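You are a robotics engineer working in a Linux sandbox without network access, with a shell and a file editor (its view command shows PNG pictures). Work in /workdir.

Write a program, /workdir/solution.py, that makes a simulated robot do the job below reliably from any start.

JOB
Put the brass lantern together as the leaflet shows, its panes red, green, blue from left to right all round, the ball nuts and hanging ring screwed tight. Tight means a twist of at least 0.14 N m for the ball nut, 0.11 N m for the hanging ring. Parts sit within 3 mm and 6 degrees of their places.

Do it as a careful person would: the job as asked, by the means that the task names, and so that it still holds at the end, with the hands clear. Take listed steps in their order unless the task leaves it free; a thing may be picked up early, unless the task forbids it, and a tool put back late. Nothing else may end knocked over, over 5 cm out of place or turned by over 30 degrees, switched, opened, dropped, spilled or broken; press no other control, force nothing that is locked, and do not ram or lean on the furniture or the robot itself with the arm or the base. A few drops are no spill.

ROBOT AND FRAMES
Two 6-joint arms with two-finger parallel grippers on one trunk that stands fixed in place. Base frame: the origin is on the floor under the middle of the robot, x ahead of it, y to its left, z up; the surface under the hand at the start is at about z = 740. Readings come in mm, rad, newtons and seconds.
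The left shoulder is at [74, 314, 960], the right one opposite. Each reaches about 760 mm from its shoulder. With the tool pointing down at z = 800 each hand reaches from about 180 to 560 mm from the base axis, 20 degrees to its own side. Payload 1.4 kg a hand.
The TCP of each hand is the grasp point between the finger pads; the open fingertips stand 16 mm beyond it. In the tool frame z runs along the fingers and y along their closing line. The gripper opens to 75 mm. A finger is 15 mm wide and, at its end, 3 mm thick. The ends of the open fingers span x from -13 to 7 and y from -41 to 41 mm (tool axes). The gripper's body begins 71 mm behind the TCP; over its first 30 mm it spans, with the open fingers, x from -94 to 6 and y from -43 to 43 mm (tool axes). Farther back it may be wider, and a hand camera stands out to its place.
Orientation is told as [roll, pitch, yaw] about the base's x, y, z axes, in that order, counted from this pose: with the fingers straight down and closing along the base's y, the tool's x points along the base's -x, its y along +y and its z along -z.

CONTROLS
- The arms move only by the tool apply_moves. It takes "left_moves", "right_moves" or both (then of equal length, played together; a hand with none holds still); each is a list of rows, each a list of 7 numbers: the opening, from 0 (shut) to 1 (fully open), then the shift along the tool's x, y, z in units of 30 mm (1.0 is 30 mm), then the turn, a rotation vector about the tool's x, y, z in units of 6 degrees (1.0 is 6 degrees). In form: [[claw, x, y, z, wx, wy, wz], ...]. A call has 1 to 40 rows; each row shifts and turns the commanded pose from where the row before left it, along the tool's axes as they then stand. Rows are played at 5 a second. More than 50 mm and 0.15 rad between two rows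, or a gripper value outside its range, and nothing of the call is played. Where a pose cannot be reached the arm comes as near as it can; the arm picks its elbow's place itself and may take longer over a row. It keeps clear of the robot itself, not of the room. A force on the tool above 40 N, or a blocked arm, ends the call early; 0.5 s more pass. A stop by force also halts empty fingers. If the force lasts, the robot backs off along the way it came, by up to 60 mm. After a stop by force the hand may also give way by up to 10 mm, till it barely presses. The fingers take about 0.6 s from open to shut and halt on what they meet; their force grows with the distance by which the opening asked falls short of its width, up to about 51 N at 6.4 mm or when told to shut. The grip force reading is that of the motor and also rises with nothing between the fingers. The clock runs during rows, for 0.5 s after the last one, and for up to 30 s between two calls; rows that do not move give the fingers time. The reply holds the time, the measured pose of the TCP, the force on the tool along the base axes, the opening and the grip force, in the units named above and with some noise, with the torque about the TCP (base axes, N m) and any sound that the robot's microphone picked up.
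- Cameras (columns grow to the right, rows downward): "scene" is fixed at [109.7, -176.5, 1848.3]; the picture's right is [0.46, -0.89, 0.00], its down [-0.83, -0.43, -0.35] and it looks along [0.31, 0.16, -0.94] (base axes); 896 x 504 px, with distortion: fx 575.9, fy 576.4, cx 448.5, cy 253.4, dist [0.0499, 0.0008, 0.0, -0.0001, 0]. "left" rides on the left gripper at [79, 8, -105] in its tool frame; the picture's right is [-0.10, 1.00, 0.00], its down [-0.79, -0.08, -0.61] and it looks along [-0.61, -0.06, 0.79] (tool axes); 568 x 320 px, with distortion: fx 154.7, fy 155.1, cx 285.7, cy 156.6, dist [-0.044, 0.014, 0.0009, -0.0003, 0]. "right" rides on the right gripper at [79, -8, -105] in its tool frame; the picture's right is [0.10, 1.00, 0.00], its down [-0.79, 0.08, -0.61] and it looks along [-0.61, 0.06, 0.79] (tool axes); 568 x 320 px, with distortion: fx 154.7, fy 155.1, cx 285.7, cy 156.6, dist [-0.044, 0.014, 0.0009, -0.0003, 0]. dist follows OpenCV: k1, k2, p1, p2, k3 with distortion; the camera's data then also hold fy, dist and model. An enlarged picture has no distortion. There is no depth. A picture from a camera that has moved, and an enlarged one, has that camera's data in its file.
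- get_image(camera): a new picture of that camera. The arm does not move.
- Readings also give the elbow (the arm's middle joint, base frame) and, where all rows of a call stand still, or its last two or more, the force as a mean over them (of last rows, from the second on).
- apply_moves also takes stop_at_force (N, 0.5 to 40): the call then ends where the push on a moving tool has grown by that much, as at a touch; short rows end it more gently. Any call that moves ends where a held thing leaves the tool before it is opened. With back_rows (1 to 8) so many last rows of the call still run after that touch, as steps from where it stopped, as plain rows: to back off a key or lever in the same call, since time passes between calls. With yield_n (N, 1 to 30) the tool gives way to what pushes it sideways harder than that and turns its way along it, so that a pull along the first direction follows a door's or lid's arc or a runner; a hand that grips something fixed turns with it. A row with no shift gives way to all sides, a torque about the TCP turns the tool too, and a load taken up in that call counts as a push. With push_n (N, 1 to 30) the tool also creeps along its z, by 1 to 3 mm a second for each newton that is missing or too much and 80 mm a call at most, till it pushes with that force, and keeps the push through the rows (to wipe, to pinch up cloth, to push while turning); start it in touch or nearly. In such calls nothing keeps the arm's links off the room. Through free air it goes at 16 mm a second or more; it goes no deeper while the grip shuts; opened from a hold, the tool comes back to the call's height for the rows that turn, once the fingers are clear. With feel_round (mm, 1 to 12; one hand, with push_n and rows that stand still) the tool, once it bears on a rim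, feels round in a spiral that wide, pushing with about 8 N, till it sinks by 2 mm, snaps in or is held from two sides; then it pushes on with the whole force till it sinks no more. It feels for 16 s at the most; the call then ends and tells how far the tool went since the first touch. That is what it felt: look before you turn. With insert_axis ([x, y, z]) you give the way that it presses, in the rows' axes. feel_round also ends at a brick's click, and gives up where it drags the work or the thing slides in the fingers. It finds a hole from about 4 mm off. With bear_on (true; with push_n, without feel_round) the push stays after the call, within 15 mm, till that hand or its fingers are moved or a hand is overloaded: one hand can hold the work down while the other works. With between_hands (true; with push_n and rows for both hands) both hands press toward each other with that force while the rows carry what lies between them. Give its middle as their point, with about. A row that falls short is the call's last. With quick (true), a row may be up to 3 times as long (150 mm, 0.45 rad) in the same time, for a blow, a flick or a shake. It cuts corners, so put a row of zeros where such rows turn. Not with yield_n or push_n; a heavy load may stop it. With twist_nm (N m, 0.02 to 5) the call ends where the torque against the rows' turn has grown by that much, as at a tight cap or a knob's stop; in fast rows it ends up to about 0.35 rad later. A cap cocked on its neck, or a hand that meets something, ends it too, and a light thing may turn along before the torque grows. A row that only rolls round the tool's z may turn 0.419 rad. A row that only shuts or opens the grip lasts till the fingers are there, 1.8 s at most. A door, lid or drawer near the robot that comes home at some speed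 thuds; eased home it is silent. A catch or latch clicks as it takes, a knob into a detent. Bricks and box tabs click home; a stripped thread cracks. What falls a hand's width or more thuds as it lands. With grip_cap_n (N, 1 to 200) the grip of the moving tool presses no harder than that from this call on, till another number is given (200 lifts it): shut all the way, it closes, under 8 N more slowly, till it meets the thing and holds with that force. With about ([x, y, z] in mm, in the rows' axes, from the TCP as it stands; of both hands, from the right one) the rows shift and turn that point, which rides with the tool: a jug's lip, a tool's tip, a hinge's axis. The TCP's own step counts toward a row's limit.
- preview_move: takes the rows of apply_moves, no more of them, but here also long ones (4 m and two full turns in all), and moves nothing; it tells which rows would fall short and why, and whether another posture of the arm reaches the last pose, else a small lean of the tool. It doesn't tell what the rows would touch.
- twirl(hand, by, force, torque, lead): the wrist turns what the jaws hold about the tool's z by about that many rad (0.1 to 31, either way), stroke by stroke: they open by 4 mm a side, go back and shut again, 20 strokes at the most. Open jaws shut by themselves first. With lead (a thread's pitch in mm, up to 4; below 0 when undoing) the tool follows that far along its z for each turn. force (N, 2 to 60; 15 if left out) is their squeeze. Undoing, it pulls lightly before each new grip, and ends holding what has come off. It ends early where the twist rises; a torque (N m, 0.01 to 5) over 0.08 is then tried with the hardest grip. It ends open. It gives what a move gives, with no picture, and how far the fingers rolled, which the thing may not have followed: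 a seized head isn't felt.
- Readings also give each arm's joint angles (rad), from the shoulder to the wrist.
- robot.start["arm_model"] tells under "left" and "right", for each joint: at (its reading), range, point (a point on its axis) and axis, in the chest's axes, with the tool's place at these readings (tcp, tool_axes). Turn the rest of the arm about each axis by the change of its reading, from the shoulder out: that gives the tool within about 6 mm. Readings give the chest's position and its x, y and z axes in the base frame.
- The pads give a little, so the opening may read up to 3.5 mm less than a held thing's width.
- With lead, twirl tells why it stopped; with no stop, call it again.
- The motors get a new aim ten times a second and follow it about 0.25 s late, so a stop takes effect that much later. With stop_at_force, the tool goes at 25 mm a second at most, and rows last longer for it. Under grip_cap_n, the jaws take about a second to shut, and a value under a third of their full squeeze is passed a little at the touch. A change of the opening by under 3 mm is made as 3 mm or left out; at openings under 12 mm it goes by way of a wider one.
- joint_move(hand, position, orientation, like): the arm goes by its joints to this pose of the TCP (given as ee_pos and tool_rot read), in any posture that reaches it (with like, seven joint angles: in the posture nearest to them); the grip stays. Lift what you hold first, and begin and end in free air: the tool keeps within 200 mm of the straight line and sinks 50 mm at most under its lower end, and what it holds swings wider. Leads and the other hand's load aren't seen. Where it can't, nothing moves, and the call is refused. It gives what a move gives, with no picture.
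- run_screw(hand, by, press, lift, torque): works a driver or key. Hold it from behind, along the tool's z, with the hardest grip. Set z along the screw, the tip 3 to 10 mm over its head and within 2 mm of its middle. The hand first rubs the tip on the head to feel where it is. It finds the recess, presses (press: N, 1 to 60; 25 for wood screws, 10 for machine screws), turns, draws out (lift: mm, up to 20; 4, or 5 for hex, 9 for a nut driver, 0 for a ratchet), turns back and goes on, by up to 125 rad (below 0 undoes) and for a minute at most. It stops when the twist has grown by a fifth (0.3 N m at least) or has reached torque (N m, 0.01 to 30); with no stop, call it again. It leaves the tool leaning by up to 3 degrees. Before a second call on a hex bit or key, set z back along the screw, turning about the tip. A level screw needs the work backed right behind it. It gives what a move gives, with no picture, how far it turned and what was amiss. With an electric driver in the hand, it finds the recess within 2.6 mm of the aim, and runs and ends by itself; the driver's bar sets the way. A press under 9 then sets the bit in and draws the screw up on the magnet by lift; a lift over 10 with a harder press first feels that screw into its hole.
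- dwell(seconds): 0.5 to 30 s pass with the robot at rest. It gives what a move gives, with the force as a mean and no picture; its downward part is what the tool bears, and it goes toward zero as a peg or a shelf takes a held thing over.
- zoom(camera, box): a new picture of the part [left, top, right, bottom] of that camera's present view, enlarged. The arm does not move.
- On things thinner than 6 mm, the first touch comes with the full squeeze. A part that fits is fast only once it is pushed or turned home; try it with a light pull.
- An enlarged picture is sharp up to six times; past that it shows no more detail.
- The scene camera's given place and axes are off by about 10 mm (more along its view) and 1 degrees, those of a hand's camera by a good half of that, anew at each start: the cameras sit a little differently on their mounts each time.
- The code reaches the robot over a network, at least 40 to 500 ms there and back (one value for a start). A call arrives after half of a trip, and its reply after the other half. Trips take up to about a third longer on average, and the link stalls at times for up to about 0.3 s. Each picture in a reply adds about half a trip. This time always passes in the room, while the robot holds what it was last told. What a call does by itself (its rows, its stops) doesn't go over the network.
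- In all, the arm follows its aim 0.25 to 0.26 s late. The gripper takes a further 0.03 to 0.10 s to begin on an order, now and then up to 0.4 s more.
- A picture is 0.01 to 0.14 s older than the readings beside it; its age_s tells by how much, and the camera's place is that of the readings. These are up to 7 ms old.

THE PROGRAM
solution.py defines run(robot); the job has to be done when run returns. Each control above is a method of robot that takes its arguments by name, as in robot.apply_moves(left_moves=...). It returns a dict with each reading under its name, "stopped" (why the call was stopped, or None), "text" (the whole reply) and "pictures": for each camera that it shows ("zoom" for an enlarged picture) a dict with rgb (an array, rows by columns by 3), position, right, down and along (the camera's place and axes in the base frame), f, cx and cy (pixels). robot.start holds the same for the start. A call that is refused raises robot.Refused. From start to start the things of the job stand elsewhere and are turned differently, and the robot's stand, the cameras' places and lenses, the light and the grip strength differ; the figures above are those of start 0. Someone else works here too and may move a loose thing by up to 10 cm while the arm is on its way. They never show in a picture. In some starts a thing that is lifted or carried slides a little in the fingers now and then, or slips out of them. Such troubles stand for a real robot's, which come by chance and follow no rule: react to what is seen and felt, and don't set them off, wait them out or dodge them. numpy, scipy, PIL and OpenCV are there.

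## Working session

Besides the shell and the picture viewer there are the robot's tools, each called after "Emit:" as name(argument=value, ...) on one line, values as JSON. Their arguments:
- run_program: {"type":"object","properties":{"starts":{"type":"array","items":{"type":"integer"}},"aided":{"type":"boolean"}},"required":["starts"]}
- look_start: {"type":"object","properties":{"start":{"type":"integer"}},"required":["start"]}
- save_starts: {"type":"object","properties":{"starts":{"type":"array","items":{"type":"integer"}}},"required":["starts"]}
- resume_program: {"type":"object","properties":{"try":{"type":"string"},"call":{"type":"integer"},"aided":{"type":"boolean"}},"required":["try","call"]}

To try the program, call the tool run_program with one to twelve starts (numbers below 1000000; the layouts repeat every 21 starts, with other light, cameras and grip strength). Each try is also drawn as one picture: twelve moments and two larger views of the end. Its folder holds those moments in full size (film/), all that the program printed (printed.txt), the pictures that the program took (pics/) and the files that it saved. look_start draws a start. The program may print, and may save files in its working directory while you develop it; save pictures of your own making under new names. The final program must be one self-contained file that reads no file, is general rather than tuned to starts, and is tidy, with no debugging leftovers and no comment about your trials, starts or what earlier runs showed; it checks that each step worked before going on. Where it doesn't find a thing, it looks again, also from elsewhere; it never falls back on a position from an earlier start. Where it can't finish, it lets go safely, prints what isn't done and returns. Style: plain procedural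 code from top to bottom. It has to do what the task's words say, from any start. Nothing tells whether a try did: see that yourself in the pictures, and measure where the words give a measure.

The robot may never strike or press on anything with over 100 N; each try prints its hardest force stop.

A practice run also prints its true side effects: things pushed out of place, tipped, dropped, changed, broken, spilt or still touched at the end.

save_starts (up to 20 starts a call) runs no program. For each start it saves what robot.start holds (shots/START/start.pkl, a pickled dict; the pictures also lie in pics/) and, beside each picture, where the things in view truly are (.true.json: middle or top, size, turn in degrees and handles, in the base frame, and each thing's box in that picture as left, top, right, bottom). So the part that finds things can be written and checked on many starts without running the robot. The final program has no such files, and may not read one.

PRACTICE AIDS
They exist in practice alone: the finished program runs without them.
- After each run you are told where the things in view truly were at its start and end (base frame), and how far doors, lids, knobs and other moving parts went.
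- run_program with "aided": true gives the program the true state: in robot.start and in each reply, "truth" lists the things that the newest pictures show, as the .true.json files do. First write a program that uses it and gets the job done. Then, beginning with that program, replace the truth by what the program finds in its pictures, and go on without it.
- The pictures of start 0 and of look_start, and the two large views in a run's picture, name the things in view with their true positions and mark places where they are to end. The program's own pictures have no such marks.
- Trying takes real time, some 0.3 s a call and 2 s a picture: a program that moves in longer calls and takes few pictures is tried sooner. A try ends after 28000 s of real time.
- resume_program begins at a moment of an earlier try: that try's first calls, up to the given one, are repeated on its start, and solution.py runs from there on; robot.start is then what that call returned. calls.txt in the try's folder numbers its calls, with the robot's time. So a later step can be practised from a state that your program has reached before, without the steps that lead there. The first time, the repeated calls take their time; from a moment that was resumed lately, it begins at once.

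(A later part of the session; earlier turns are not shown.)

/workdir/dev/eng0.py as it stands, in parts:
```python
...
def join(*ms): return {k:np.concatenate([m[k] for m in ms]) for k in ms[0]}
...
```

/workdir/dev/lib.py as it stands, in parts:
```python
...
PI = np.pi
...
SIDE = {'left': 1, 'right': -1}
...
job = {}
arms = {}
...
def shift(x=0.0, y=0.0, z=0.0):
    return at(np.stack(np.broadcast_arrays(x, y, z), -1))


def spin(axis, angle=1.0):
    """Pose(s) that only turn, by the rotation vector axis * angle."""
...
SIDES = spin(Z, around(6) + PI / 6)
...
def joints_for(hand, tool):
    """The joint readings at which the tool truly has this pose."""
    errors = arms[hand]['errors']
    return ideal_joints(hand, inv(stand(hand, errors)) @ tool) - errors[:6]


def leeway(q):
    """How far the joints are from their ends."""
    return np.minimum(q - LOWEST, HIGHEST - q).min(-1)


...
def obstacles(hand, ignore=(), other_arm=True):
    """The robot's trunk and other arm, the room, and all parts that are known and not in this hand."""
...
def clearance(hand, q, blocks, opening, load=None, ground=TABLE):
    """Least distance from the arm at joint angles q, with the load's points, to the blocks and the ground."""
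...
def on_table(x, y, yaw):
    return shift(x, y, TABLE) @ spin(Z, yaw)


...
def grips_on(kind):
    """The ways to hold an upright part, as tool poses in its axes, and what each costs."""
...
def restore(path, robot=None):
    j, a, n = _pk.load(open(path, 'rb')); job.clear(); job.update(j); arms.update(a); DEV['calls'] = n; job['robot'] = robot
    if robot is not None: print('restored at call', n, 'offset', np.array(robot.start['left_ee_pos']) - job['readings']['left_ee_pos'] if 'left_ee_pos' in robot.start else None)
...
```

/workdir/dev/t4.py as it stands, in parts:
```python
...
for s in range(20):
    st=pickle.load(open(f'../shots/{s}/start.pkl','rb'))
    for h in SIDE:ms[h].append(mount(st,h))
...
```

```bash
cd /workdir; cat dev/src/60_find.py dev/src/70_grip.py
```

```text
# ---------------------------------------------------------------- calibrating the arms on the frame

ERROR_SIZES = np.r_[np.array([1.5, 1.5, 1.5, 4, 2, 1.5]) * DEG, 12, 12, 6, np.array([0.5, 0.5, 0.3]) * DEG,
                    5, 5, 5, [0.5 * DEG] * 3]
FRAME_MIDDLE = shift(z=80)


def on_table(x, y, yaw):
    return shift(x, y, TABLE) @ spin(Z, yaw)


def middle_of(part):
    return (pose_of(part) @ shift(z=HEIGHT[part['kind']] / 2))[:3, 3]


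def calibrate():
    """Finds the errors of both arms, and the frame's places, that explain all sightings of the frame."""
    sightings = job['sightings']

    def misfit(values):
        errors, places = values[:36].reshape(2, 18), values[36:].reshape(-1, 3)
        misses = [errors.ravel()]
        for hand, own in zip(SIDE, errors * ERROR_SIZES):
            if sightings[hand]:
                q, seen, stage = (np.array(column) for column in zip(*sightings[hand]))
                miss = inv(on_table(*places[stage].T) @ FRAME_MIDDLE) @ camera_pose(hand, q, own) @ seen @ FRAME_MIDDLE
                misses.append((untwist(miss) / np.repeat([0.7, 0.15 * DEG], 3)).ravel())
        return np.concatenate(misses)

    guess = np.r_[np.ravel([arms[hand]['errors'] / ERROR_SIZES for hand in SIDE]), np.ravel(job['places'])]
    values = least_squares(misfit, guess, loss='soft_l1', f_scale=2, x_scale='jac', max_nfev=25).x
    for hand, own in zip(SIDE, values[:36].reshape(2, 18)):
        arms[hand]['errors'] = own * ERROR_SIZES
    job['places'] = list(values[36:].reshape(-1, 3))
    job['frame']['pose'] = on_table(*job['places'][-1])


def match_frame(view, middle, reach, yaws):
    """The frame's pose as this view alone shows it, or None."""
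    best = None
    poses = scan(view, job['frame'], middle, reach, on_table(0, 0, yaws), step=5.0)
    for pose in poses[:30:10]:
        pose, _ = climb([view], job['frame'], pose, np.r_[5, 5, 5, [2.5 * DEG] * 3], rounds=9)
        found = loose_body('frame', pose, 10.0)
        fit([view], [found], shakes=[0.01])
        if best is None or found['score'] > best['score']:
            best = found
        if best['score'] > 0.52:
            break
    return best['pose'] if best and best['score'] > 0.42 else None


def find_frame():
    """Looks over the table with either hand until the frame shows."""
    for hand, y in (('left', 0), ('right', 0), ('left', 250), ('right', -250)) * 2:
        spot = np.array([490, y, TABLE + 60])
        if take_viewpoint(hand, spot, 380, (-0.5, 0.4 * SIDE[hand], 0.8), margin=40):
            pose = match_frame(snap(hand, spot, 230), spot, 220, around(48)[:8])
            if pose is not None:
                job['frame']['pose'] = pose
                job['parts'].append(job['frame'])
                job['places'] = [np.r_[pose[:2, 3], heading_of(pose[:3, 0])]]
                return
        park(hand)
    raise RuntimeError('the frame was not found')


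def sight_frame(hand, count):
    """Takes views of the frame from postures that differ as much as they can, and calibrates on them."""
    frame, sightings, views = job['frame'], job['sightings'][hand], []
    for _ in range(count + 4):
        if len(views) == count:
            break
        middle, known = middle_of(frame), len(sightings) >= 3
        side = unit(shoulder(hand)[:3, 3] - middle) + Z * 0.6
        if not take_viewpoint(hand, middle, 280, side, 0.6, [q for q, _, _ in sightings], 25 if known else 40, [frame]):
            continue
        view = snap(hand, middle, 105 if known else 135)
        yaw = heading_of(frame['pose'][:3, 0])
        pose = match_frame(view, middle, 20 if known and views else 60, yaw + np.arange(-2, 3) * 4 * DEG)
        if pose is not None:
            sightings.append((view['q'], inv(view['camera']) @ pose, len(job['places']) - 1))
            views.append(view)
            calibrate()
    if len(views) < count - 2:
        raise RuntimeError('the %s camera could not measure the frame' % hand)
    for view, (_, seen, _) in zip(views, sightings[-len(views):]):
        set_camera(view, frame['pose'] @ inv(seen))
    if not job['studs known']:
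        turned = with_holes_right(views, 'frame', frame['pose'])
        job['places'][-1][2], job['studs known'] = heading_of(turned[:3, 0]), True
        frame['pose'] = turned
    del sightings[-len(views):]
    for view in views:
        set_camera(view, camera_pose(hand, view['q']))
        found = loose_body('frame', frame['pose'])
        fit([view], [found], shakes=[0.01])
        sightings.append((view['q'], inv(view['camera']) @ found['pose'], len(job['places']) - 1))
    calibrate()


def set_camera(view, camera):
    view.update(camera=camera, blinds=apply(camera @ inv(view['camera']), view['blinds']))


def park(hand):
    travel(hand, shift(260, 420 * SIDE[hand], 975) @ DOWN)


def set_up(robot):
    job.update(robot=robot, readings=robot.start, parts=[], sightings={hand: [] for hand in SIDE},
               frame={'kind': 'frame', 'colour': 'brass'}, random=np.random.default_rng(0),
               room=[block(400, 900, 0, 900, shift(570)), block(200, 900, 0, 1100, shift(850))])
    job['studs known'] = False
    for hand in SIDE:
        picture = robot.start['pictures'][hand]
        camera = at(picture['position'])
        camera[:3, :3] = Rotation.from_matrix(np.c_[picture['right'], picture['down'], picture['along']]).as_matrix()
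        x, y = combos(np.linspace(220, 380, 15), np.linspace(100, 500, 25) * SIDE[hand])
        pixels = project(lens_of(picture), apply(inv(camera), np.c_[x, y, 0 * x + TABLE]))
        wood = np.median(sample(tints_of(picture['rgb']), pixels[None])[0], axis=0)
        arms[hand] = {'errors': np.zeros(18), 'mount': inv(read_pose(hand)) @ camera, 'picture': picture,
                      'wood': wood, 'opening': 75.0, 'part': None}
        restart(hand)


# ---------------------------------------------------------------- finding the loose parts

PARTS = ([('crown', 'brass'), ('dome', 'brass'), ('cup', 'brass'), ('candle', 'pink')]
         + [('pane', colour) for colour in ('red', 'green', 'blue')] * 2 + [('ring', 'brass')] + [('nut', 'brass')] * 3)
# The ways a part may rest: its tilt in degrees, its roll about its own axis, the headings to try, its lowest point.
RESTS = {
    'crown': [(0, 0, around(36)[:6], 14)],
    'dome': [(0, 0, around(24)[:4], 5)],
    'cup': [(0, 0, [0], 5)],
    'candle': [(0, 0, [0], 4), (90, 0, around(16), 4)],
    'pane': [(0, 0, around(24)[:12], 8)],
    'ring': [(0, 0, around(12)[:6], 4), (97, 90, around(16), 4), (76, 0, around(16), 4),
             (82, 45, around(16), 4), (82, -45, around(16), 4)],
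    'nut': [(0, 0, [0], 4), (100, 0, around(16), 4)],
}


def grounded(kind, poses, level):
    """The poses, with the part's middle over the origin and its lowest point at that level."""
    corners = apply(poses, MODELS[kind]['faces'].reshape(-1, 3))
    middles = apply(poses, [Z * HEIGHT[kind] / 2])[..., 0, :]
    return shift(-middles[..., 0], -middles[..., 1], level - corners[..., 2].min(-1)) @ poses


def rests_of(kind):
    return np.concatenate([grounded(kind, spin(Z, headings) @ spin(Y, tilt * DEG) @ spin(Z, roll * DEG), TABLE + level)
                           for tilt, roll, headings, level in RESTS[kind]])


def mask_out(views, part):
    """Takes the pixels of a known part out of the search for others."""
    for view in views:
        seen = 1 - cv2.dilate(cover(view, apply(pose_of(part), MODELS[part['kind']]['faces'])), np.ones((3, 3)))
        for mask in view['masks'].values():
            mask *= seen


def in_sight(view, part, pose):
    """The share of the part that lies in the picture and is not masked out."""
    points = MODELS[part['kind']]['faces'].mean(1)
    pixels = project(view['lens'], apply(inv(view['camera']) @ pose, points))
    return (sample(view['masks'][part['colour']], pixels[None]) != 0).mean()


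def rating(views, part, pose):
    """The part's contrast at this pose, over the views that show it; and those views."""
    shares = [in_sight(view, part, pose) for view in views]
    showing = [view for view, share in zip(views, shares) if share > 0.5]
    total = sum(contrast(view, part, pose[None], probes(view, part, pose, 2.5))[0] for view in showing)
    return total / (sum(share for share in shares if share > 0.5) + 0.3 * (len(views) > 2) + 1e-3), showing


def match(views, part, spots, reach, tries=4):
    """The pose near the spots that shows the part best in the views, and its contrast."""
    kind, rests = part['kind'], rests_of(part['kind'])
    guesses = [(*rating(views, part, pose), pose) for view, spot in zip(views, spots)
               for pose in distinct(scan(view, part, spot, reach, rests), kind, tries)]
    best = 0.0, None
    for score, showing, pose in sorted(guesses, key=lambda guess: -guess[0])[:2 * tries]:
        if showing and score > best[0] - 0.3:
            pose, _ = climb(showing, part, pose, np.r_[3, 3, 3, np.array(WOBBLE.get(kind, (4, 4, 6))) * DEG])
            best = max(best, (rating(views, part, pose)[0], pose), key=lambda guess: guess[0])
    return best[::-1]


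WOBBLE = {'pane': (1, 1, 5), 'crown': (2, 2, 4), 'nut': (12, 12, 12), 'ring': (12, 12, 12)}


def distinct(poses, kind, count):
    """The first poses that are not merely small shifts of earlier ones."""
    kept = []
    ends = apply(poses, [(0, 0, 0), (0, 0, HEIGHT[kind])])
    for _ in range(count):
        if len(poses):
            kept.append(poses[0])
            far = norm(ends - ends[0], axis=2).max(1) > 14
            poses, ends = poses[far], ends[far]
    return kept


def survey(spots, side, parts):
    """Looks at the spots from that side and searches the pictures for the parts. Gives those not found."""
    views, seen = [], []
    for spot in spots:
        hand = 'left' if spot[1] > -30 else 'right'
        if arms[hand]['part'] is None and take_viewpoint(hand, spot, 350, side, 0.2):
            views.append(snap(hand, spot, 125))
            seen.append(spot)
    job['parts'] = [known for known in job['parts'] if not any(known is part for part in parts)]
    for known in job['parts']:
        mask_out(views, known)
    missing = []
    for part in parts:
        pose, score = match(views, part, seen, 190)
        if score > 0.45:
            found = loose_body(part['kind'], pose, 3.0, 3 * DEG)
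            showing = rating(views, part, pose)[1]
            fit(showing, [found], shakes=[1.0] * len(showing))
            part.update(pose=found['pose'], score=found['score'])
            job['parts'].append(part)
            mask_out(views, part)
        else:
            missing.append(part)
    return missing


def find_parts():
    missing = [{'kind': kind, 'colour': colour} for kind, colour in PARTS]
    for x, side in ((490, (-0.5, 0, 0.85)), (420, (-0.15, 0, 1)), (560, (-0.7, 0, 0.7))):
        if missing:
            missing = survey([np.array([x, y, TABLE + 30]) for y in range(-520, 561, 135)], side, missing)
    if missing:
        raise RuntimeError('not found: ' + ', '.join(part['kind'] for part in missing))


# ---------------------------------------------------------------- picking

# For each kind of part: its width between the fingers, and how far they open for it.
WIDTH = {'cup': (45, 62), 'candle': (36, 56), 'pane': (5, 22), 'crown': (28.5, 48), 'dome': (22, 44),
         'nut': (21.5, 38), 'ring': (21.5, 38)}
# The heights over its seat at which a part is steered on the way in.
STAGES = {'cup': (142, 60, 12), 'candle': (138, 27), 'pane': (116,), 'crown': (35, 21), 'dome': (42, 22),
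          'nut': (24, 13), 'ring': (22, 13)}


def grip_poses(point, yaw, pitch, depth):
    """Tool poses that put the fingertips that deep past the point. They close level and lean about that line."""
    return point @ spin(Z, yaw) @ spin(Y, pitch) @ DOWN @ shift(1.5, 0, depth - 16)


def grips_on(kind):
    """The ways to hold an upright part, as tool poses in its axes, and what each costs."""
    if kind == 'pane':
        yaw, pitch = combos([0, PI], np.linspace(-0.7, 0.7, 15))
        return grip_poses(shift(z=101), yaw, pitch, 8), abs(pitch)
    if kind == 'crown':
        side, yaw, pitch = combos(np.arange(6), [-PI / 2, PI / 2], np.linspace(-0.6, 0.6, 7))
        return grip_poses(SIDES[side] @ shift(52.4, 0, 4), yaw, pitch, 6), 1.5 * abs(pitch)
    if kind in ('nut', 'ring'):
        yaw = around(24 if kind == 'nut' else 2)
        return shift(z=19) @ spin(Z, yaw) @ DOWN, 0 * yaw
    height, depth, pitches = {'cup': (20, 4, np.linspace(-0.45, -0.25, 5)), 'candle': (55, 7, np.linspace(-0.8, 0.8, 9)),
                              'dome': (79, 5, np.linspace(-0.9, 0.9, 10))}[kind]
    yaw, pitch = combos(around(24), pitches)
    return grip_poses(shift(z=height), yaw, pitch, depth), 0.5 * abs(pitch)


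def seats_like(kind, seat):
    """All poses in the frame that are as good as this seat."""
    return seat @ spin(Z, around({'pane': 2, 'crown': 3, 'dome': 6}.get(kind, 24)))


def seat_costs(hand, part, seats, grips):
    """The cost of setting the part in at each of the seats (columns) with each of the grips (rows)."""
    kind = part['kind']
    heights = shift(z=np.array([STAGES[kind][0], 25, 3]))
    routes = (job['frame']['pose'] @ seats[:, None] @ heights) @ grips[:, None, None]
    _, first, same = np.unique(routes[:, :, 0].reshape(-1, 16).round(2) + 0.0, axis=0, return_index=True, return_inverse=True)
    tight = (-3, 3) if kind == 'cup' else (0, 6)
    costs = penalties(hand, routes.reshape(-1, 3, 4, 4)[first], WIDTH[kind][0] + 3, obstacles(hand, [part], False), *tight)
    return costs[same.ravel()].reshape(len(grips), len(seats))


def lowest_point(part):
    return apply(part['pose'], MODELS[part['kind']]['faces'].reshape(-1, 3))[:, 2].min()


def pick_costs(hand, part, grips):
    tools = part['pose'] @ grips
    routes = np.stack([tools @ shift(z=-45), tools @ shift(z=-20), tools, shift(z=35) @ tools], 1)
    ground = lowest_point(part) - (8 if part['kind'] == 'crown' else 2)
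    return penalties(hand, routes, WIDTH[part['kind']][1], obstacles(hand, [part], False), 1, 10, ground)
```

```bash
cd /workdir; cat dev/tools.py dev/dog.py dev/mk.sh dev/e5.py dev/t13.py
```

```text
# ================================================================ development only
import pickle as _pk, time as _tm, os as _os2, sys as _sy
np.set_printoptions(precision=2, suppress=True, linewidth=200)
DEV = {'calls': 0, 'views': [], 'truth': {}, 't0': _tm.time(), 'n': 0}
_call = call
def call(control, **a):
    r = _call(control, **a); DEV['calls'] += 1
    if r.get('truth'): DEV['truth'] = r['truth']
    if r.get('stopped') or 'short' in r['text']:
        print('   !', control, r.get('stopped'), [l for l in r['text'].split('\n') if 'short' in l])
    if r.get('sound'): print('   sound', r['sound'])
    for l in r['text'].split('\n'):
        if 'sound' in l or 'heard' in l: print('   ~', l)
    return r
_make_view = make_view
def make_view(hand, picture):
    v = _make_view(hand, picture); v['rgb'] = picture['rgb']; v['id'] = DEV['calls']; v['truth'] = DEV['truth']
    DEV['views'].append({'hand': hand, 'picture': picture, 'id': v['id'], 'truth': DEV['truth'], 'errors': {h: arms[h]['errors'].copy() for h in SIDE},
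                         'readings': {k: x for k, x in job['readings'].items() if k not in ('pictures', 'text', 'arm_model', 'truth')}})
    return v
def say(*a): print('[%d %.0fs r%.0f c%.0f]' % (DEV['calls'], job['readings']['t'], _tm.time() - DEV['t0'], _tm.process_time()), *a, flush=True)
def overlay(view, items, scale=1, gamma=.7):
    img = cv2.resize((255 * (view['rgb'][..., ::-1] / 255.) ** gamma).astype(np.uint8), None, fx=scale, fy=scale, interpolation=cv2.INTER_CUBIC)
    if not items: return img
    C = inv(view['camera']); faces = apply(C, np.concatenate([apply(T, m['faces']) for m, T in items] + [view['blinds']]))
    for m, T in items:
        p, _ = outline(m, C @ T, 4 / scale * norm((C @ T)[:3, 3]) / view['lens'][0, 0]); p = p[p[:, 2] > 20]
        u = ((project(view['lens'], p) + .5) * scale - .5).round().astype(int); k = (u >= 0).all(1) & (u < img.shape[1::-1]).all(1)
        k[k] = ~hidden(p[k], faces); img[u[k, 1], u[k, 0]] = (255, 255, 0)
    return img
def sheet(ims, c, path='/tmp/a.png'):
    h = max(i.shape[0] for i in ims); w = max(i.shape[1] for i in ims)
    ims = [np.pad(i, ((0, h - i.shape[0]), (0, w - i.shape[1]), (0, 0))) for i in ims]; ims += [ims[0] * 0] * (-len(ims) % c)
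    cv2.imwrite(path, np.vstack([np.hstack(ims[i:i + c]) for i in range(0, len(ims), c)]))
def checkpoint(name):
    say('checkpoint', name)
    _pk.dump(({k: v for k, v in job.items() if k != 'robot'}, arms, DEV['calls']), open('cp_%s.pkl' % name, 'wb'))
def restore(path, robot=None):
    j, a, n = _pk.load(open(path, 'rb')); job.clear(); job.update(j); arms.update(a); DEV['calls'] = n; job['robot'] = robot
    if robot is not None: print('restored at call', n, 'offset', np.array(robot.start['left_ee_pos']) - job['readings']['left_ee_pos'] if 'left_ee_pos' in robot.start else None)
def save_views(): _pk.dump(DEV['views'], open('views.pkl', 'wb'))
def replay(rec, errors=None):
    job['readings'] = rec['readings']; DEV['truth'] = rec['truth']; DEV['calls'] = rec['id']
    for h in SIDE: arms[h]['errors'] = (errors or rec['errors'])[h]
    v = make_view(rec['hand'], rec['picture']); DEV['views'].clear(); return v
def show(T): return '%s tilt %.1f yaw %.1f' % (T[:3, 3].round(1), tilt_of(T) / DEG, heading_of(T[:3, 0]) / DEG)
def six(T): return untwist(T) / np.r_[1, 1, 1, DEG, DEG, DEG]
NAMES = {'frame': 'lantern frame', 'pane': 'lantern pane', 'cup': 'candle cup', 'candle': 'lantern candle', 'crown': 'crown plate', 'dome': 'lantern dome', 'nut': 'ball nut', 'ring': 'hanging ring'}
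def versus(truth, parts=None):
    f = [t for t in truth if t['name'] == NAMES['frame']][0]; F = job['frame']['pose']
    dy = (np.radians(f['yaw']) - heading_of(F[:3, 0]) + PI / 3) % (2 * PI / 3) - PI / 3
    W = shift(*f['centre'][:2]) @ spin(Z, dy) @ shift(-F[0, 3], -F[1, 3]); out = ['frame yaw %.1f' % (dy / DEG)]
    for p in parts or job['parts'][1:]:
        c = apply(W @ pose_of(p), MODELS[p['kind']]['faces'].reshape(-1, 3)); c = (c.min(0) + c.max(0)) / 2
        ts = [t for t in truth if t['name'] == NAMES[p['kind']]]
        if not ts: out.append(p['kind'] + ' ?'); continue
        t = min(ts, key=lambda t: norm(t['centre'] - c))
        out.append('%s%s %s t%.0f/%s' % (p['kind'], p['colour'][0] if p['kind'] == 'pane' else '', (c - t['centre']).round().astype(int).tolist(), tilt_of(pose_of(p)) / DEG, t.get('tilt', '')))
    return '; '.join(out)
import threading as _th, os as _os, signal as _sg, sys as _sys, faulthandler as _fh
_LIMIT=LIMIT
def _bark(*a): raise TimeoutError('watchdog')
try:
    _sg.signal(_sg.SIGALRM,_bark);_sg.alarm(_LIMIT)
except Exception as _e: print('no alarm',_e)
_fh.dump_traceback_later(_LIMIT+40,exit=True,file=open('hang.txt','w'))
#!/bin/bash
# mk.sh LIMIT extra.py : development build
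cd /workdir/dev; cat src/*.py tools.py > lib.py
[ -n "$2" ] && (echo LIMIT=$1; cat dog.py lib.py ${@:2}) > ../solution.py; python3 -m py_compile lib.py ../solution.py
_m = match
def match(views, part, *a, **k):
    r = _m(views, part, *a, **k); DEV['vs'] = views; DEV.setdefault('sc', []).append('%s %.2f' % (part['kind'], r[1])); return r
def run(robot):
    try:
        set_up(robot); find_frame()
        for hand in SIDE:
            sight_frame(hand, 7); park(hand)
        checkpoint('cal')
        find_parts()
        checkpoint('survey')
    finally:
        save_views(); print(DEV.get('sc')); 
        T = {(t['name'], tuple(t['centre'])): t for v in DEV['views'] for t in v['truth']}; print(versus(list(T.values())))
        sheet([overlay(v, [(MODELS[p['kind']], p['pose']) for p in job['parts']]) for v in DEV['vs']], 3, 'survey.jpg')
from lib import *
import time
restore('../runs/009_start0/cp_cal.pkl');job['room']=[]
for q4,dx in ((0,0),(-4.5,-10),(4.5,10)):
  for h in SIDE:arms[h]['errors']=np.zeros(18);arms[h]['errors'][3]=q4*DEG;arms[h]['errors'][6]=dx
  for W in ((305,90),(295,125),(285,160),(270,140),(300,190),(270,200)):
    out={};t=time.time()
    for yaw in (0,.35,.7):
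      job['frame']['pose']=on_table(*W,yaw)
      for kind,h,ss in (('cup','right',[shift(z=28)]),('candle','right',[shift(z=31)]),('crown','right',[shift(z=140)]),('dome','right',[shift(z=140)]),('pane','left',SIDES@shift(55,0,28)@spin(Z,PI/2)),('nut','left',STUDS@shift(z=148)),('ring','left',[shift(z=226)])):
        g,c=grips_on(kind)
        if kind in('cup','candle'):g=g[:9];c=c[:9]
        for s in ss:
            m=seat_costs(h,dict(kind=kind),seats_like(kind,s),g)
            out.setdefault(kind,[]).append(((m.min(1)+c).min(),np.isfinite(m.min(1)).mean() if kind!='ring' else np.isfinite(m).mean()))
    print(q4,W,' '.join('%s %.1f/%.2f'%(k,max(a for a,b in v),min(b for a,b in v)) for k,v in out.items()),'%.0fs'%(time.time()-t))
```

View /workdir/start0/pics/000_scene.png

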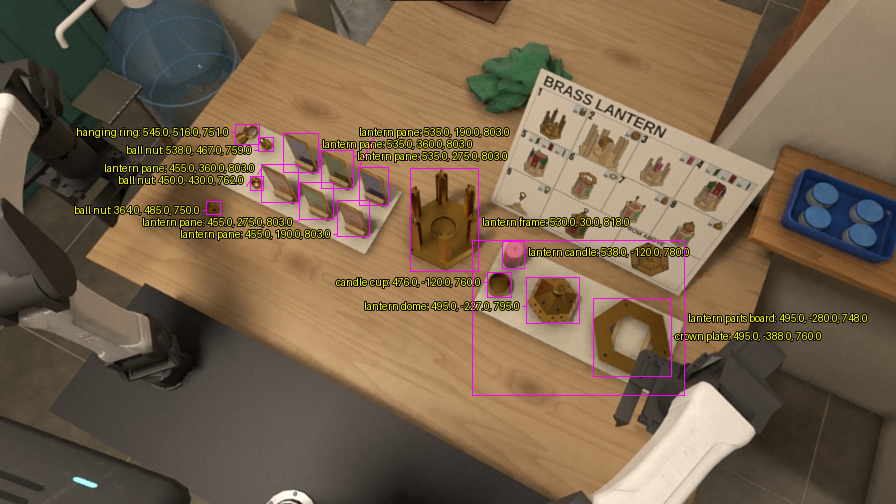

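```bash
cd /workdir/dev; bash mk.sh; cat > t14.py <<'E'
from lib import *
restore('../runs/009_start0/cp_cal.pkl');job['room']=[]
for h in SIDE:arms[h]['errors']=np.zeros(18)
job['frame']['pose']=on_table(305,90,0)
g,c=grips_on('pane')
for k,s in enumerate(SIDES@shift(55,0,28)@spin(Z,PI/2)):
    tools=job['frame']['pose']@s@shift(z=np.array([116,25,3]))@g[:,None]
    q=joints_for('left',tools)
    lw=leeway(q).min(1); cl=clearance('left',q,obstacles('left',[],False),8).min(1)
    b=np.argsort(-lw)[:4]
    print(k,tools[0,0,:3,3].round(),[(int(i),round(lw[i],2),round(cl[i],1)) for i in b]); print(q[b[0],0],q[b[0],2])
E
python3 t14.py
```

```text
0 [356. 112. 990.] [(18, np.float64(0.45), np.float64(7.8)), (17, np.float64(0.41), np.float64(0.3)), (19, np.float64(0.34), np.float64(7.3)), (16, np.float64(0.33), np.float64(-15.4))]
[ 0.52  0.08  1.69  1.02  1.37 -0.5 ] [ 0.52  0.17  2.06  0.57  1.37 -0.5 ]
1 [311. 145. 990.] [(19, np.float64(0.34), np.float64(-12.6)), (18, np.float64(0.29), np.float64(-29.2)), (20, np.float64(0.26), np.float64(5.5)), (17, np.float64(0.21), np.float64(-44.0))]
[ 0.58 -0.04  1.8   1.13  1.73  0.56] [0.58 0.04 2.18 0.67 1.73 0.56]
2 [261. 123. 990.] [(26, np.float64(0.15), np.float64(-2.1)), (27, np.float64(0.15), np.float64(-4.6)), (25, np.float64(0.14), np.float64(-2.1)), (3, np.float64(0.14), np.float64(-14.9))]
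[0.34 0.   1.89 1.32 1.18 1.38] [0.34 0.14 2.22 0.86 1.18 1.38]
3 [254.  68. 990.] [(4, np.float64(0.39), np.float64(-7.3)), (3, np.float64(0.32), np.float64(-22.5)), (5, np.float64(0.28), np.float64(4.4)), (2, np.float64(0.23), np.float64(-37.6))]
[ 0.87  0.02  1.75  1.08  1.52 -0.17] [ 0.87  0.1   2.13  0.62  1.52 -0.17]
4 [299.  35. 990.] [(1, np.float64(0.48), np.float64(1.5)), (0, np.float64(0.44), np.float64(-6.0)), (2, np.float64(0.43), np.float64(4.8)), (3, np.float64(0.34), np.float64(7.8))]
[0.97 0.08 1.73 0.96 2.06 0.88] [0.97 0.18 2.08 0.51 2.06 0.88]
5 [349.  57. 990.] [(12, np.float64(0.08), np.float64(-4.6)), (11, np.float64(0.08), np.float64(-2.1)), (13, np.float64(0.08), np.float64(-4.7)), (10, np.float64(0.07), np.float64(-2.1))]
[0.36 0.44 1.41 1.39 1.08 1.38] [0.36 0.54 1.71 0.98 1.08 1.38]
```

```bash
cd /workdir; python3 - <<'E'
import json,glob,pickle,numpy as np
np.set_printoptions(precision=1,suppress=True,linewidth=200)
for s in range(20):
    T={}
    for f in glob.glob(f'shots/{s}/pics/*.true.json')+glob.glob(f'shots/{s}/*.true.json'):
        d=json.load(open(f)); d=d if isinstance(d,list) else d.get('things',d)
        for t in d: T[(t['name'],tuple(t.get('centre',t.get('top',[]))))]=t
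    fr=[t for t in T.values() if t['name']=='lantern frame'][0]
    print(s,'frame',fr['centre'][:2],fr.get('yaw'),'|',' '.join('%s%s t%s'%(t['name'][:1],[int(c) for c in t['centre']],t.get('tilt','')) for t in T.values() if t['name'] in('ball nut','hanging ring')), {t['name'] for t in T.values()}-{'lantern frame','lantern pane','candle cup','lantern candle','crown plate','lantern dome','ball nut','hanging ring','lantern parts board'})
print(fr)
for t in T.values(): print(t)
for s in (0,2):
    j,a,n=pickle.load(open(f'runs/009_start{s}/cp_cal.pkl','rb'))
    for h in a: e=a[h]['errors']; print(s,h,np.degrees(e[:6]),e[6:9],np.degrees(e[9:12]),e[12:15],np.degrees(e[15:]))
E
cat runs/009_start0/printed.txt | tail -20
```

```text
0 frame [530.0, 30.0] -90.0 | b[450, 430, 762] t0 b[364, 485, 750] t110 b[538, 467, 759] t88 h[545, 516, 751] t90 set()
1 frame [530.0, 30.0] -90.0 | b[450, 430, 762] t0 b[470, 473, 759] t88 b[575, 408, 759] t88 h[581, 463, 751] t89 set()
2 frame [530.0, -70.0] -90.0 | b[468, 341, 759] t88 b[423, 367, 759] t84 b[602, 335, 751] t88 h[569, 378, 755] t104 set()
3 frame [530.0, -20.0] -90.0 | b[424, 388, 759] t88 b[484, 431, 759] t88 b[541, 380, 759] t88 h[554, 462, 753] t111 set()
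4 frame [530.0, -20.0] -90.0 | b[480, 385, 759] t88 b[410, 414, 754] t76 b[581, 360, 754] t76 h[509, 435, 756] t103 set()
5 frame [530.0, -20.0] -90.0 | b[450, 380, 762] t0 b[410, 411, 754] t76 b[525, 380, 762] t0 h[525, 435, 774] t0 set()
6 frame [530.0, -20.0] -90.0 | b[450, 380, 762] t0 b[421, 423, 759] t88 b[612, 329, 751] t88 h[547, 454, 756] t103 set()
7 frame [530.0, 80.0] -90.0 | b[386, 481, 751] t88 b[418, 533, 759] t88 b[632, 439, 751] t88 h[525, 535, 774] t0 set()
8 frame [530.0, 30.0] -90.0 | b[450, 430, 762] t0 b[443, 475, 759] t88 b[565, 425, 759] t86 h[529, 515, 752] t116 set()
9 frame [530.0, 30.0] -90.0 | b[404, 385, 750] t110 b[473, 497, 759] t88 b[590, 397, 751] t124 h[552, 485, 756] t103 set()
10 frame [519.0, -67.0] -21.0 | b[487, 342, 759] t88 b[500, 385, 762] t0 b[575, 330, 762] t0 h[554, 366, 756] t103 {'pane rack board'}
11 frame [530.0, -70.0] -90.0 | b[371, 369, 750] t110 b[457, 424, 751] t125 b[535, 356, 759] t88 h[548, 415, 751] t90 set()
12 frame [530.0, -120.0] -90.0 | b[450, 280, 762] t0 b[450, 335, 762] t0 b[587, 261, 752] t81 h[540, 339, 756] t103 set()
13 frame [525.0, 14.0] 92.0 | b[472, 433, 759] t88 b[463, 496, 759] t88 b[525, 430, 762] t0 h[565, 481, 755] t102 set()
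14 frame [530.0, -70.0] -90.0 | b[397, 336, 750] t111 b[450, 385, 762] t0 b[606, 363, 751] t88 h[567, 425, 749] t93 {'pane rack board'}
15 frame [530.0, -70.0] -90.0 | b[450, 330, 762] t0 b[450, 385, 762] t0 b[546, 320, 759] t88 h[534, 410, 752] t116 set()
16 frame [530.0, -20.0] -90.0 | b[471, 389, 759] t88 b[466, 457, 759] t88 b[525, 380, 762] t0 h[563, 420, 754] t99 set()
17 frame [530.0, -20.0] -90.0 | b[450, 380, 762] t0 b[499, 393, 759] t88 b[558, 371, 759] t88 h[546, 470, 749] t96 set()
18 frame [530.0, 30.0] -90.0 | b[450, 430, 762] t0 b[412, 486, 754] t76 b[525, 430, 762] t0 h[541, 466, 756] t103 set()
19 frame [530.0, -120.0] -90.0 | b[409, 317, 754] t76 b[393, 341, 751] t88 b[469, 284, 759] t88 h[525, 335, 774] t0 set()
{'name': 'lantern frame', 'centre': [530.0, -120.0, 818.0], 'size': [160.0, 139.0, 157.0], 'yaw': -90.0, 'tilt': 0, 'foot_top_z': [740.0, 897.0], 'box': [81, 168, 166, 231]}
{'name': 'lantern frame', 'centre': [530.0, -120.0, 818.0], 'size': [160.0, 139.0, 157.0], 'yaw': -90.0, 'tilt': 0, 'foot_top_z': [740.0, 897.0], 'box': [81, 168, 166, 231]}
{'name': 'lantern pane', 'centre': [455.0, 210.0, 803.0], 'size': [52.0, 5.0, 110.0], 'yaw': -90.0, 'tilt': 0, 'foot_top_z': [748.0, 858.0], 'box': [195, 161, 228, 188]}
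{'name': 'lantern pane', 'centre': [455.0, 125.0, 803.0], 'size': [52.0, 5.0, 110.0], 'yaw': -90.0, 'tilt': 0, 'foot_top_z': [748.0, 858.0], 'box': [166, 163, 204, 189]}
{'name': 'lantern pane', 'centre': [535.0, 210.0, 803.0], 'size': [52.0, 5.0, 110.0], 'yaw': -90.0, 'tilt': 0, 'foot_top_z': [748.0, 858.0]}
{'name': 'lantern pane', 'centre': [455.0, 40.0, 803.0], 'size': [52.0, 5.0, 110.0], 'yaw': -90.0, 'tilt': 0, 'foot_top_z': [748.0, 858.0], 'box': [139, 164, 180, 191]}
{'name': 'lantern pane', 'centre': [535.0, 125.0, 803.0], 'size': [52.0, 5.0, 110.0], 'yaw': -90.0, 'tilt': 0, 'foot_top_z': [748.0, 858.0], 'box': [181, 187, 202, 208]}
{'name': 'lantern pane', 'centre': [535.0, 40.0, 803.0], 'size': [52.0, 5.0, 110.0], 'yaw': -90.0, 'tilt': 0, 'foot_top_z': [748.0, 858.0], 'box': [156, 182, 191, 209]}
{'name': 'candle cup', 'centre': [453.0, -274.0, 760.0], 'size': [46.0, 44.0, 24.0], 'yaw': -92.0, 'tilt': 0, 'foot_top_z': [748.0, 772.0], 'box': [75, 166, 100, 180]}
{'name': 'lantern candle', 'centre': [529.0, -303.0, 780.0], 'size': [36.0, 36.0, 64.0], 'yaw': 71.0, 'tilt': 0, 'foot_top_z': [748.0, 812.0], 'box': [77, 183, 105, 202]}
{'name': 'crown plate', 'centre': [488.0, -543.0, 760.0], 'size': [154.0, 133.0, 8.0], 'yaw': -92.0, 'tilt': 0, 'foot_top_z': [756.0, 764.0], 'box': [-14, 170, 59, 200]}
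{'name': 'lantern dome', 'centre': [438.0, -367.0, 795.0], 'size': [100.0, 87.0, 95.0], 'yaw': -84.0, 'tilt': 0, 'foot_top_z': [748.0, 843.0], 'box': [18, 159, 80, 191]}
{'name': 'ball nut', 'centre': [409.0, 317.0, 754.0], 'size': [22.0, 22.0, 29.0], 'yaw': 133.0, 'tilt': 76, 'foot_top_z': [736.0, 773.0], 'box': [243, 141, 253, 152]}
{'name': 'ball nut', 'centre': [393.0, 341.0, 751.0], 'size': [22.0, 22.0, 29.0], 'yaw': -166.0, 'tilt': 88, 'foot_top_z': [736.0, 766.0], 'box': [249, 138, 261, 147]}
{'name': 'ball nut', 'centre': [469.0, 284.0, 759.0], 'size': [22.0, 22.0, 29.0], 'yaw': -157.0, 'tilt': 88, 'foot_top_z': [744.0, 774.0]}
{'name': 'hanging ring', 'centre': [525.0, 335.0, 774.0], 'size': [39.0, 22.0, 52.0], 'yaw': -90.0, 'tilt': 0, 'foot_top_z': [748.0, 800.0], 'box': [256, 174, 267, 187]}
{'name': 'lantern parts board', 'centre': [491.0, -435.0, 748.0], 'size': [380.0, 160.0, 16.0], 'yaw': -92.0, 'tilt': 0, 'foot_top_z': [740.0, 756.0], 'box': [-24, 161, 119, 199]}
0 left [-0.4  0.5  0.4 -0.2  0.8 -1.4] [ 1.3 -0.1  0.4] [ 0.1 -0.7  0. ] [1.8 2.6 0.6] [0.5 0.1 0.3]
0 right [-0.2  0.1  0.7 -2.4 -2.4 -0.5] [-1.3  0.1  2.3] [-0.3 -0.4 -0. ] [ 1.6  1.1 -0.3] [ 0.1 -0.2 -0.3]
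2 left [-0.7  0.7  0.1  4.2 -1.2 -0.7] [ 8.3  1.8 -2.7] [ 0.3 -0.7  0. ] [ 2.6 -3.5  3.5] [-0.7 -0.3 -0.2]
2 right [ 0.6  0.   0.2 -2.3 -1.  -0.3] [-8.3 -1.8 -2. ] [-0.3 -0.5  0. ] [ 2.6 -2.3  4.9] [ 0.2  0.1 -0. ]
[32 78s r78 c7] checkpoint cal
['crown 0.86', 'dome 0.58', 'cup 0.62', 'candle 0.39', 'pane 0.24', 'pane 0.64', 'pane 0.65', 'pane 0.24', 'pane 0.00', 'pane 0.62', 'ring 0.52', 'nut 0.97', 'nut 0.62', 'nut 0.56', 'candle 0.52', 'pane 0.00', 'pane 0.00', 'pane 0.00', 'pane 0.48', 'pane 0.47', 'pane 0.41']
frame yaw -0.4; crown [1, -1, -4] t1/0; dome [2, -2, -4] t1/0; cup [1, -2, -1] t10/0; paneg [0, 1, -6] t0/0; paneb [0, -1, -6] t0/0; paneb [-1, -1, -5] t0/0; ring [1, 2, -5] t94/90; nut [-4, -3, 3] t112/110; nut [1, 2, -4] t7/0; nut [-1, 0, -4] t100/88; candle [4, -4, -2] t8/0
Traceback (most recent call last):
  File "solution.py", line 1095, in run
    find_parts()
    ~~~~~~~~~~^^
  File "solution.py", line 1023, in find_parts
    raise RuntimeError('not found: ' + ', '.join(part['kind'] for part in missing))
RuntimeError: not found: pane, pane, pane
```

```bash
cd /workdir; python3 - <<'E'
import pickle,numpy as np,cv2
ims=[]
for s in (0,3,7,10,12,13,16,19):
    st=pickle.load(open(f'shots/{s}/start.pkl','rb')); p=st['pictures']['scene']
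    R=np.array([p['right'],p['down'],p['along']]); K=np.array([[p['f'],0,p['cx']],[0,p.get('fy',p['f']),p['cy']],[0,0,1]])
    xs,ys=np.meshgrid(np.arange(800,50,-2.5),np.arange(750,-750,-2.5),indexing='ij')
    P=np.c_[xs.ravel(),ys.ravel(),0*xs.ravel()+740]-p['position']
    u=cv2.projectPoints(P@R.T,np.zeros(3),np.zeros(3),K,np.array(p['dist'],float))[0].reshape(xs.shape+(2,)).astype(np.float32)
    im=cv2.remap(p['rgb'][...,::-1].copy(),u[...,0],u[...,1],1)
    for x in (200,400,600): im[int((800-x)/2.5),::4]=(255,0,255)
    for y in (-600,-300,0,300,600): im[::4,int((750-y)/2.5)]=(255,0,255)
    cv2.putText(im,str(s),(5,20),0,.7,(0,255,255),2); ims.append(im)
cv2.imwrite('/tmp/a.png',np.vstack([np.hstack(ims[i:i+2]) for i in range(0,8,2)]))
E
```

```text
(no output)
```

View /tmp/a.png

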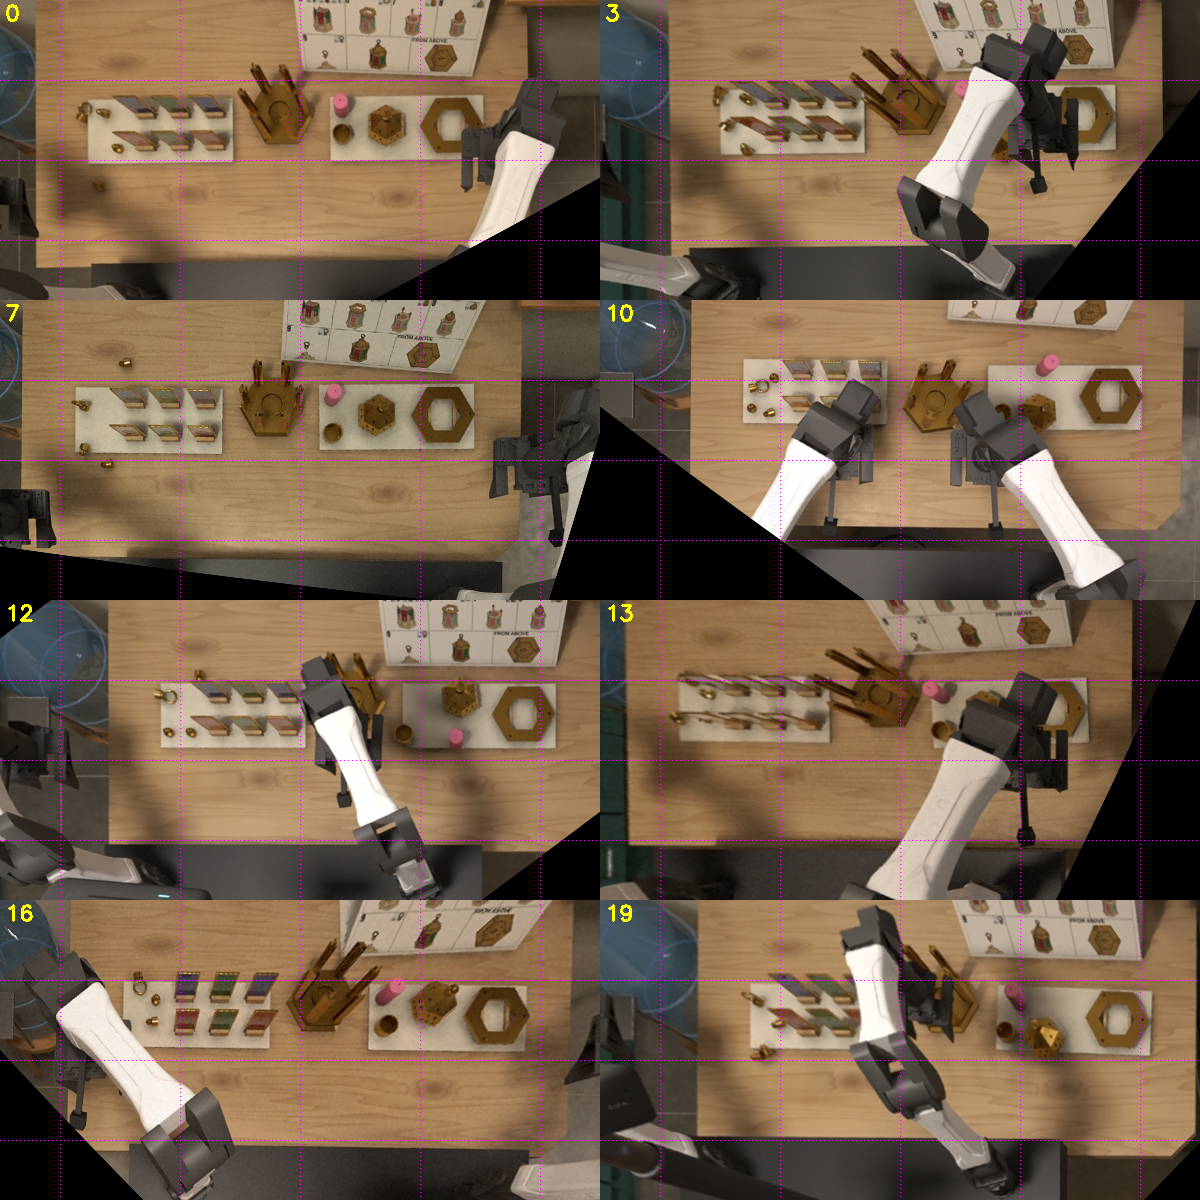

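```bash
cd /workdir; python3 - <<'E'
import pickle,numpy as np,cv2
from scipy.optimize import least_squares
st=pickle.load(open('shots/0/start.pkl','rb')); p=st['pictures']['scene']
R=np.array([p['right'],p['down'],p['along']]); K=np.array([[p['f'],0,p['cx']],[0,p.get('fy',p['f']),p['cy']],[0,0,1]])
U=np.array([(490,205),(683,292),(541,68),(773,172)],float)
def pts(v):
    a=np.r_[v[0],v[1],740];b=np.r_[v[2],v[3],740];d=(b-a)/np.linalg.norm(b-a);n=np.cross([0,0,1],d);u=v[4]*(np.sin(v[5])*n+np.cos(v[5])*np.array([0,0,1]))
    return np.array([a,b,a+u,b+u])
f=lambda v:(cv2.projectPoints((pts(v)-p['position'])@R.T,np.zeros(3),np.zeros(3),K,np.array(p['dist'],float))[0][:,0]-U).ravel()
r=least_squares(f,[620,0,620,-400,300,.4]);print(r.x,np.degrees(r.x[5]),r.fun.round(1));print(pts(r.x).round())
E
cat runs/009_start0/calls.txt | head -20; ls runs/009_start0
```

```text
[ 6.20990962e+02 -9.71344292e+00  6.15663335e+02 -4.34310614e+02
  2.96680652e+02  5.63989817e-01] 32.31423622520557 [ 0.6 -2.6 -1.4  2.  -0.6  2.8  1.3 -2.2]
[[ 621.  -10.  740.]
 [ 616. -434.  740.]
 [ 780.  -12.  991.]
 [ 774. -436.  991.]]
1 4.0 s apply_moves
2 4.1 s zoom
3 6.7 s apply_moves
4 6.8 s zoom
5 10.7 s apply_moves
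6 10.8 s zoom
7 14.4 s apply_moves
8 14.5 s zoom
9 21.5 s apply_moves
10 21.6 s zoom
11 24.3 s apply_moves
12 24.4 s zoom
13 27.6 s apply_moves
14 27.6 s zoom
15 36.2 s apply_moves
16 36.3 s zoom
17 41.9 s apply_moves
18 45.7 s apply_moves
19 45.8 s zoom
20 50.0 s apply_moves
calls.txt
cp_cal.pkl
film
film.png
hang.txt
pics
printed.txt
solution.py
survey.jpg
views.pkl
```

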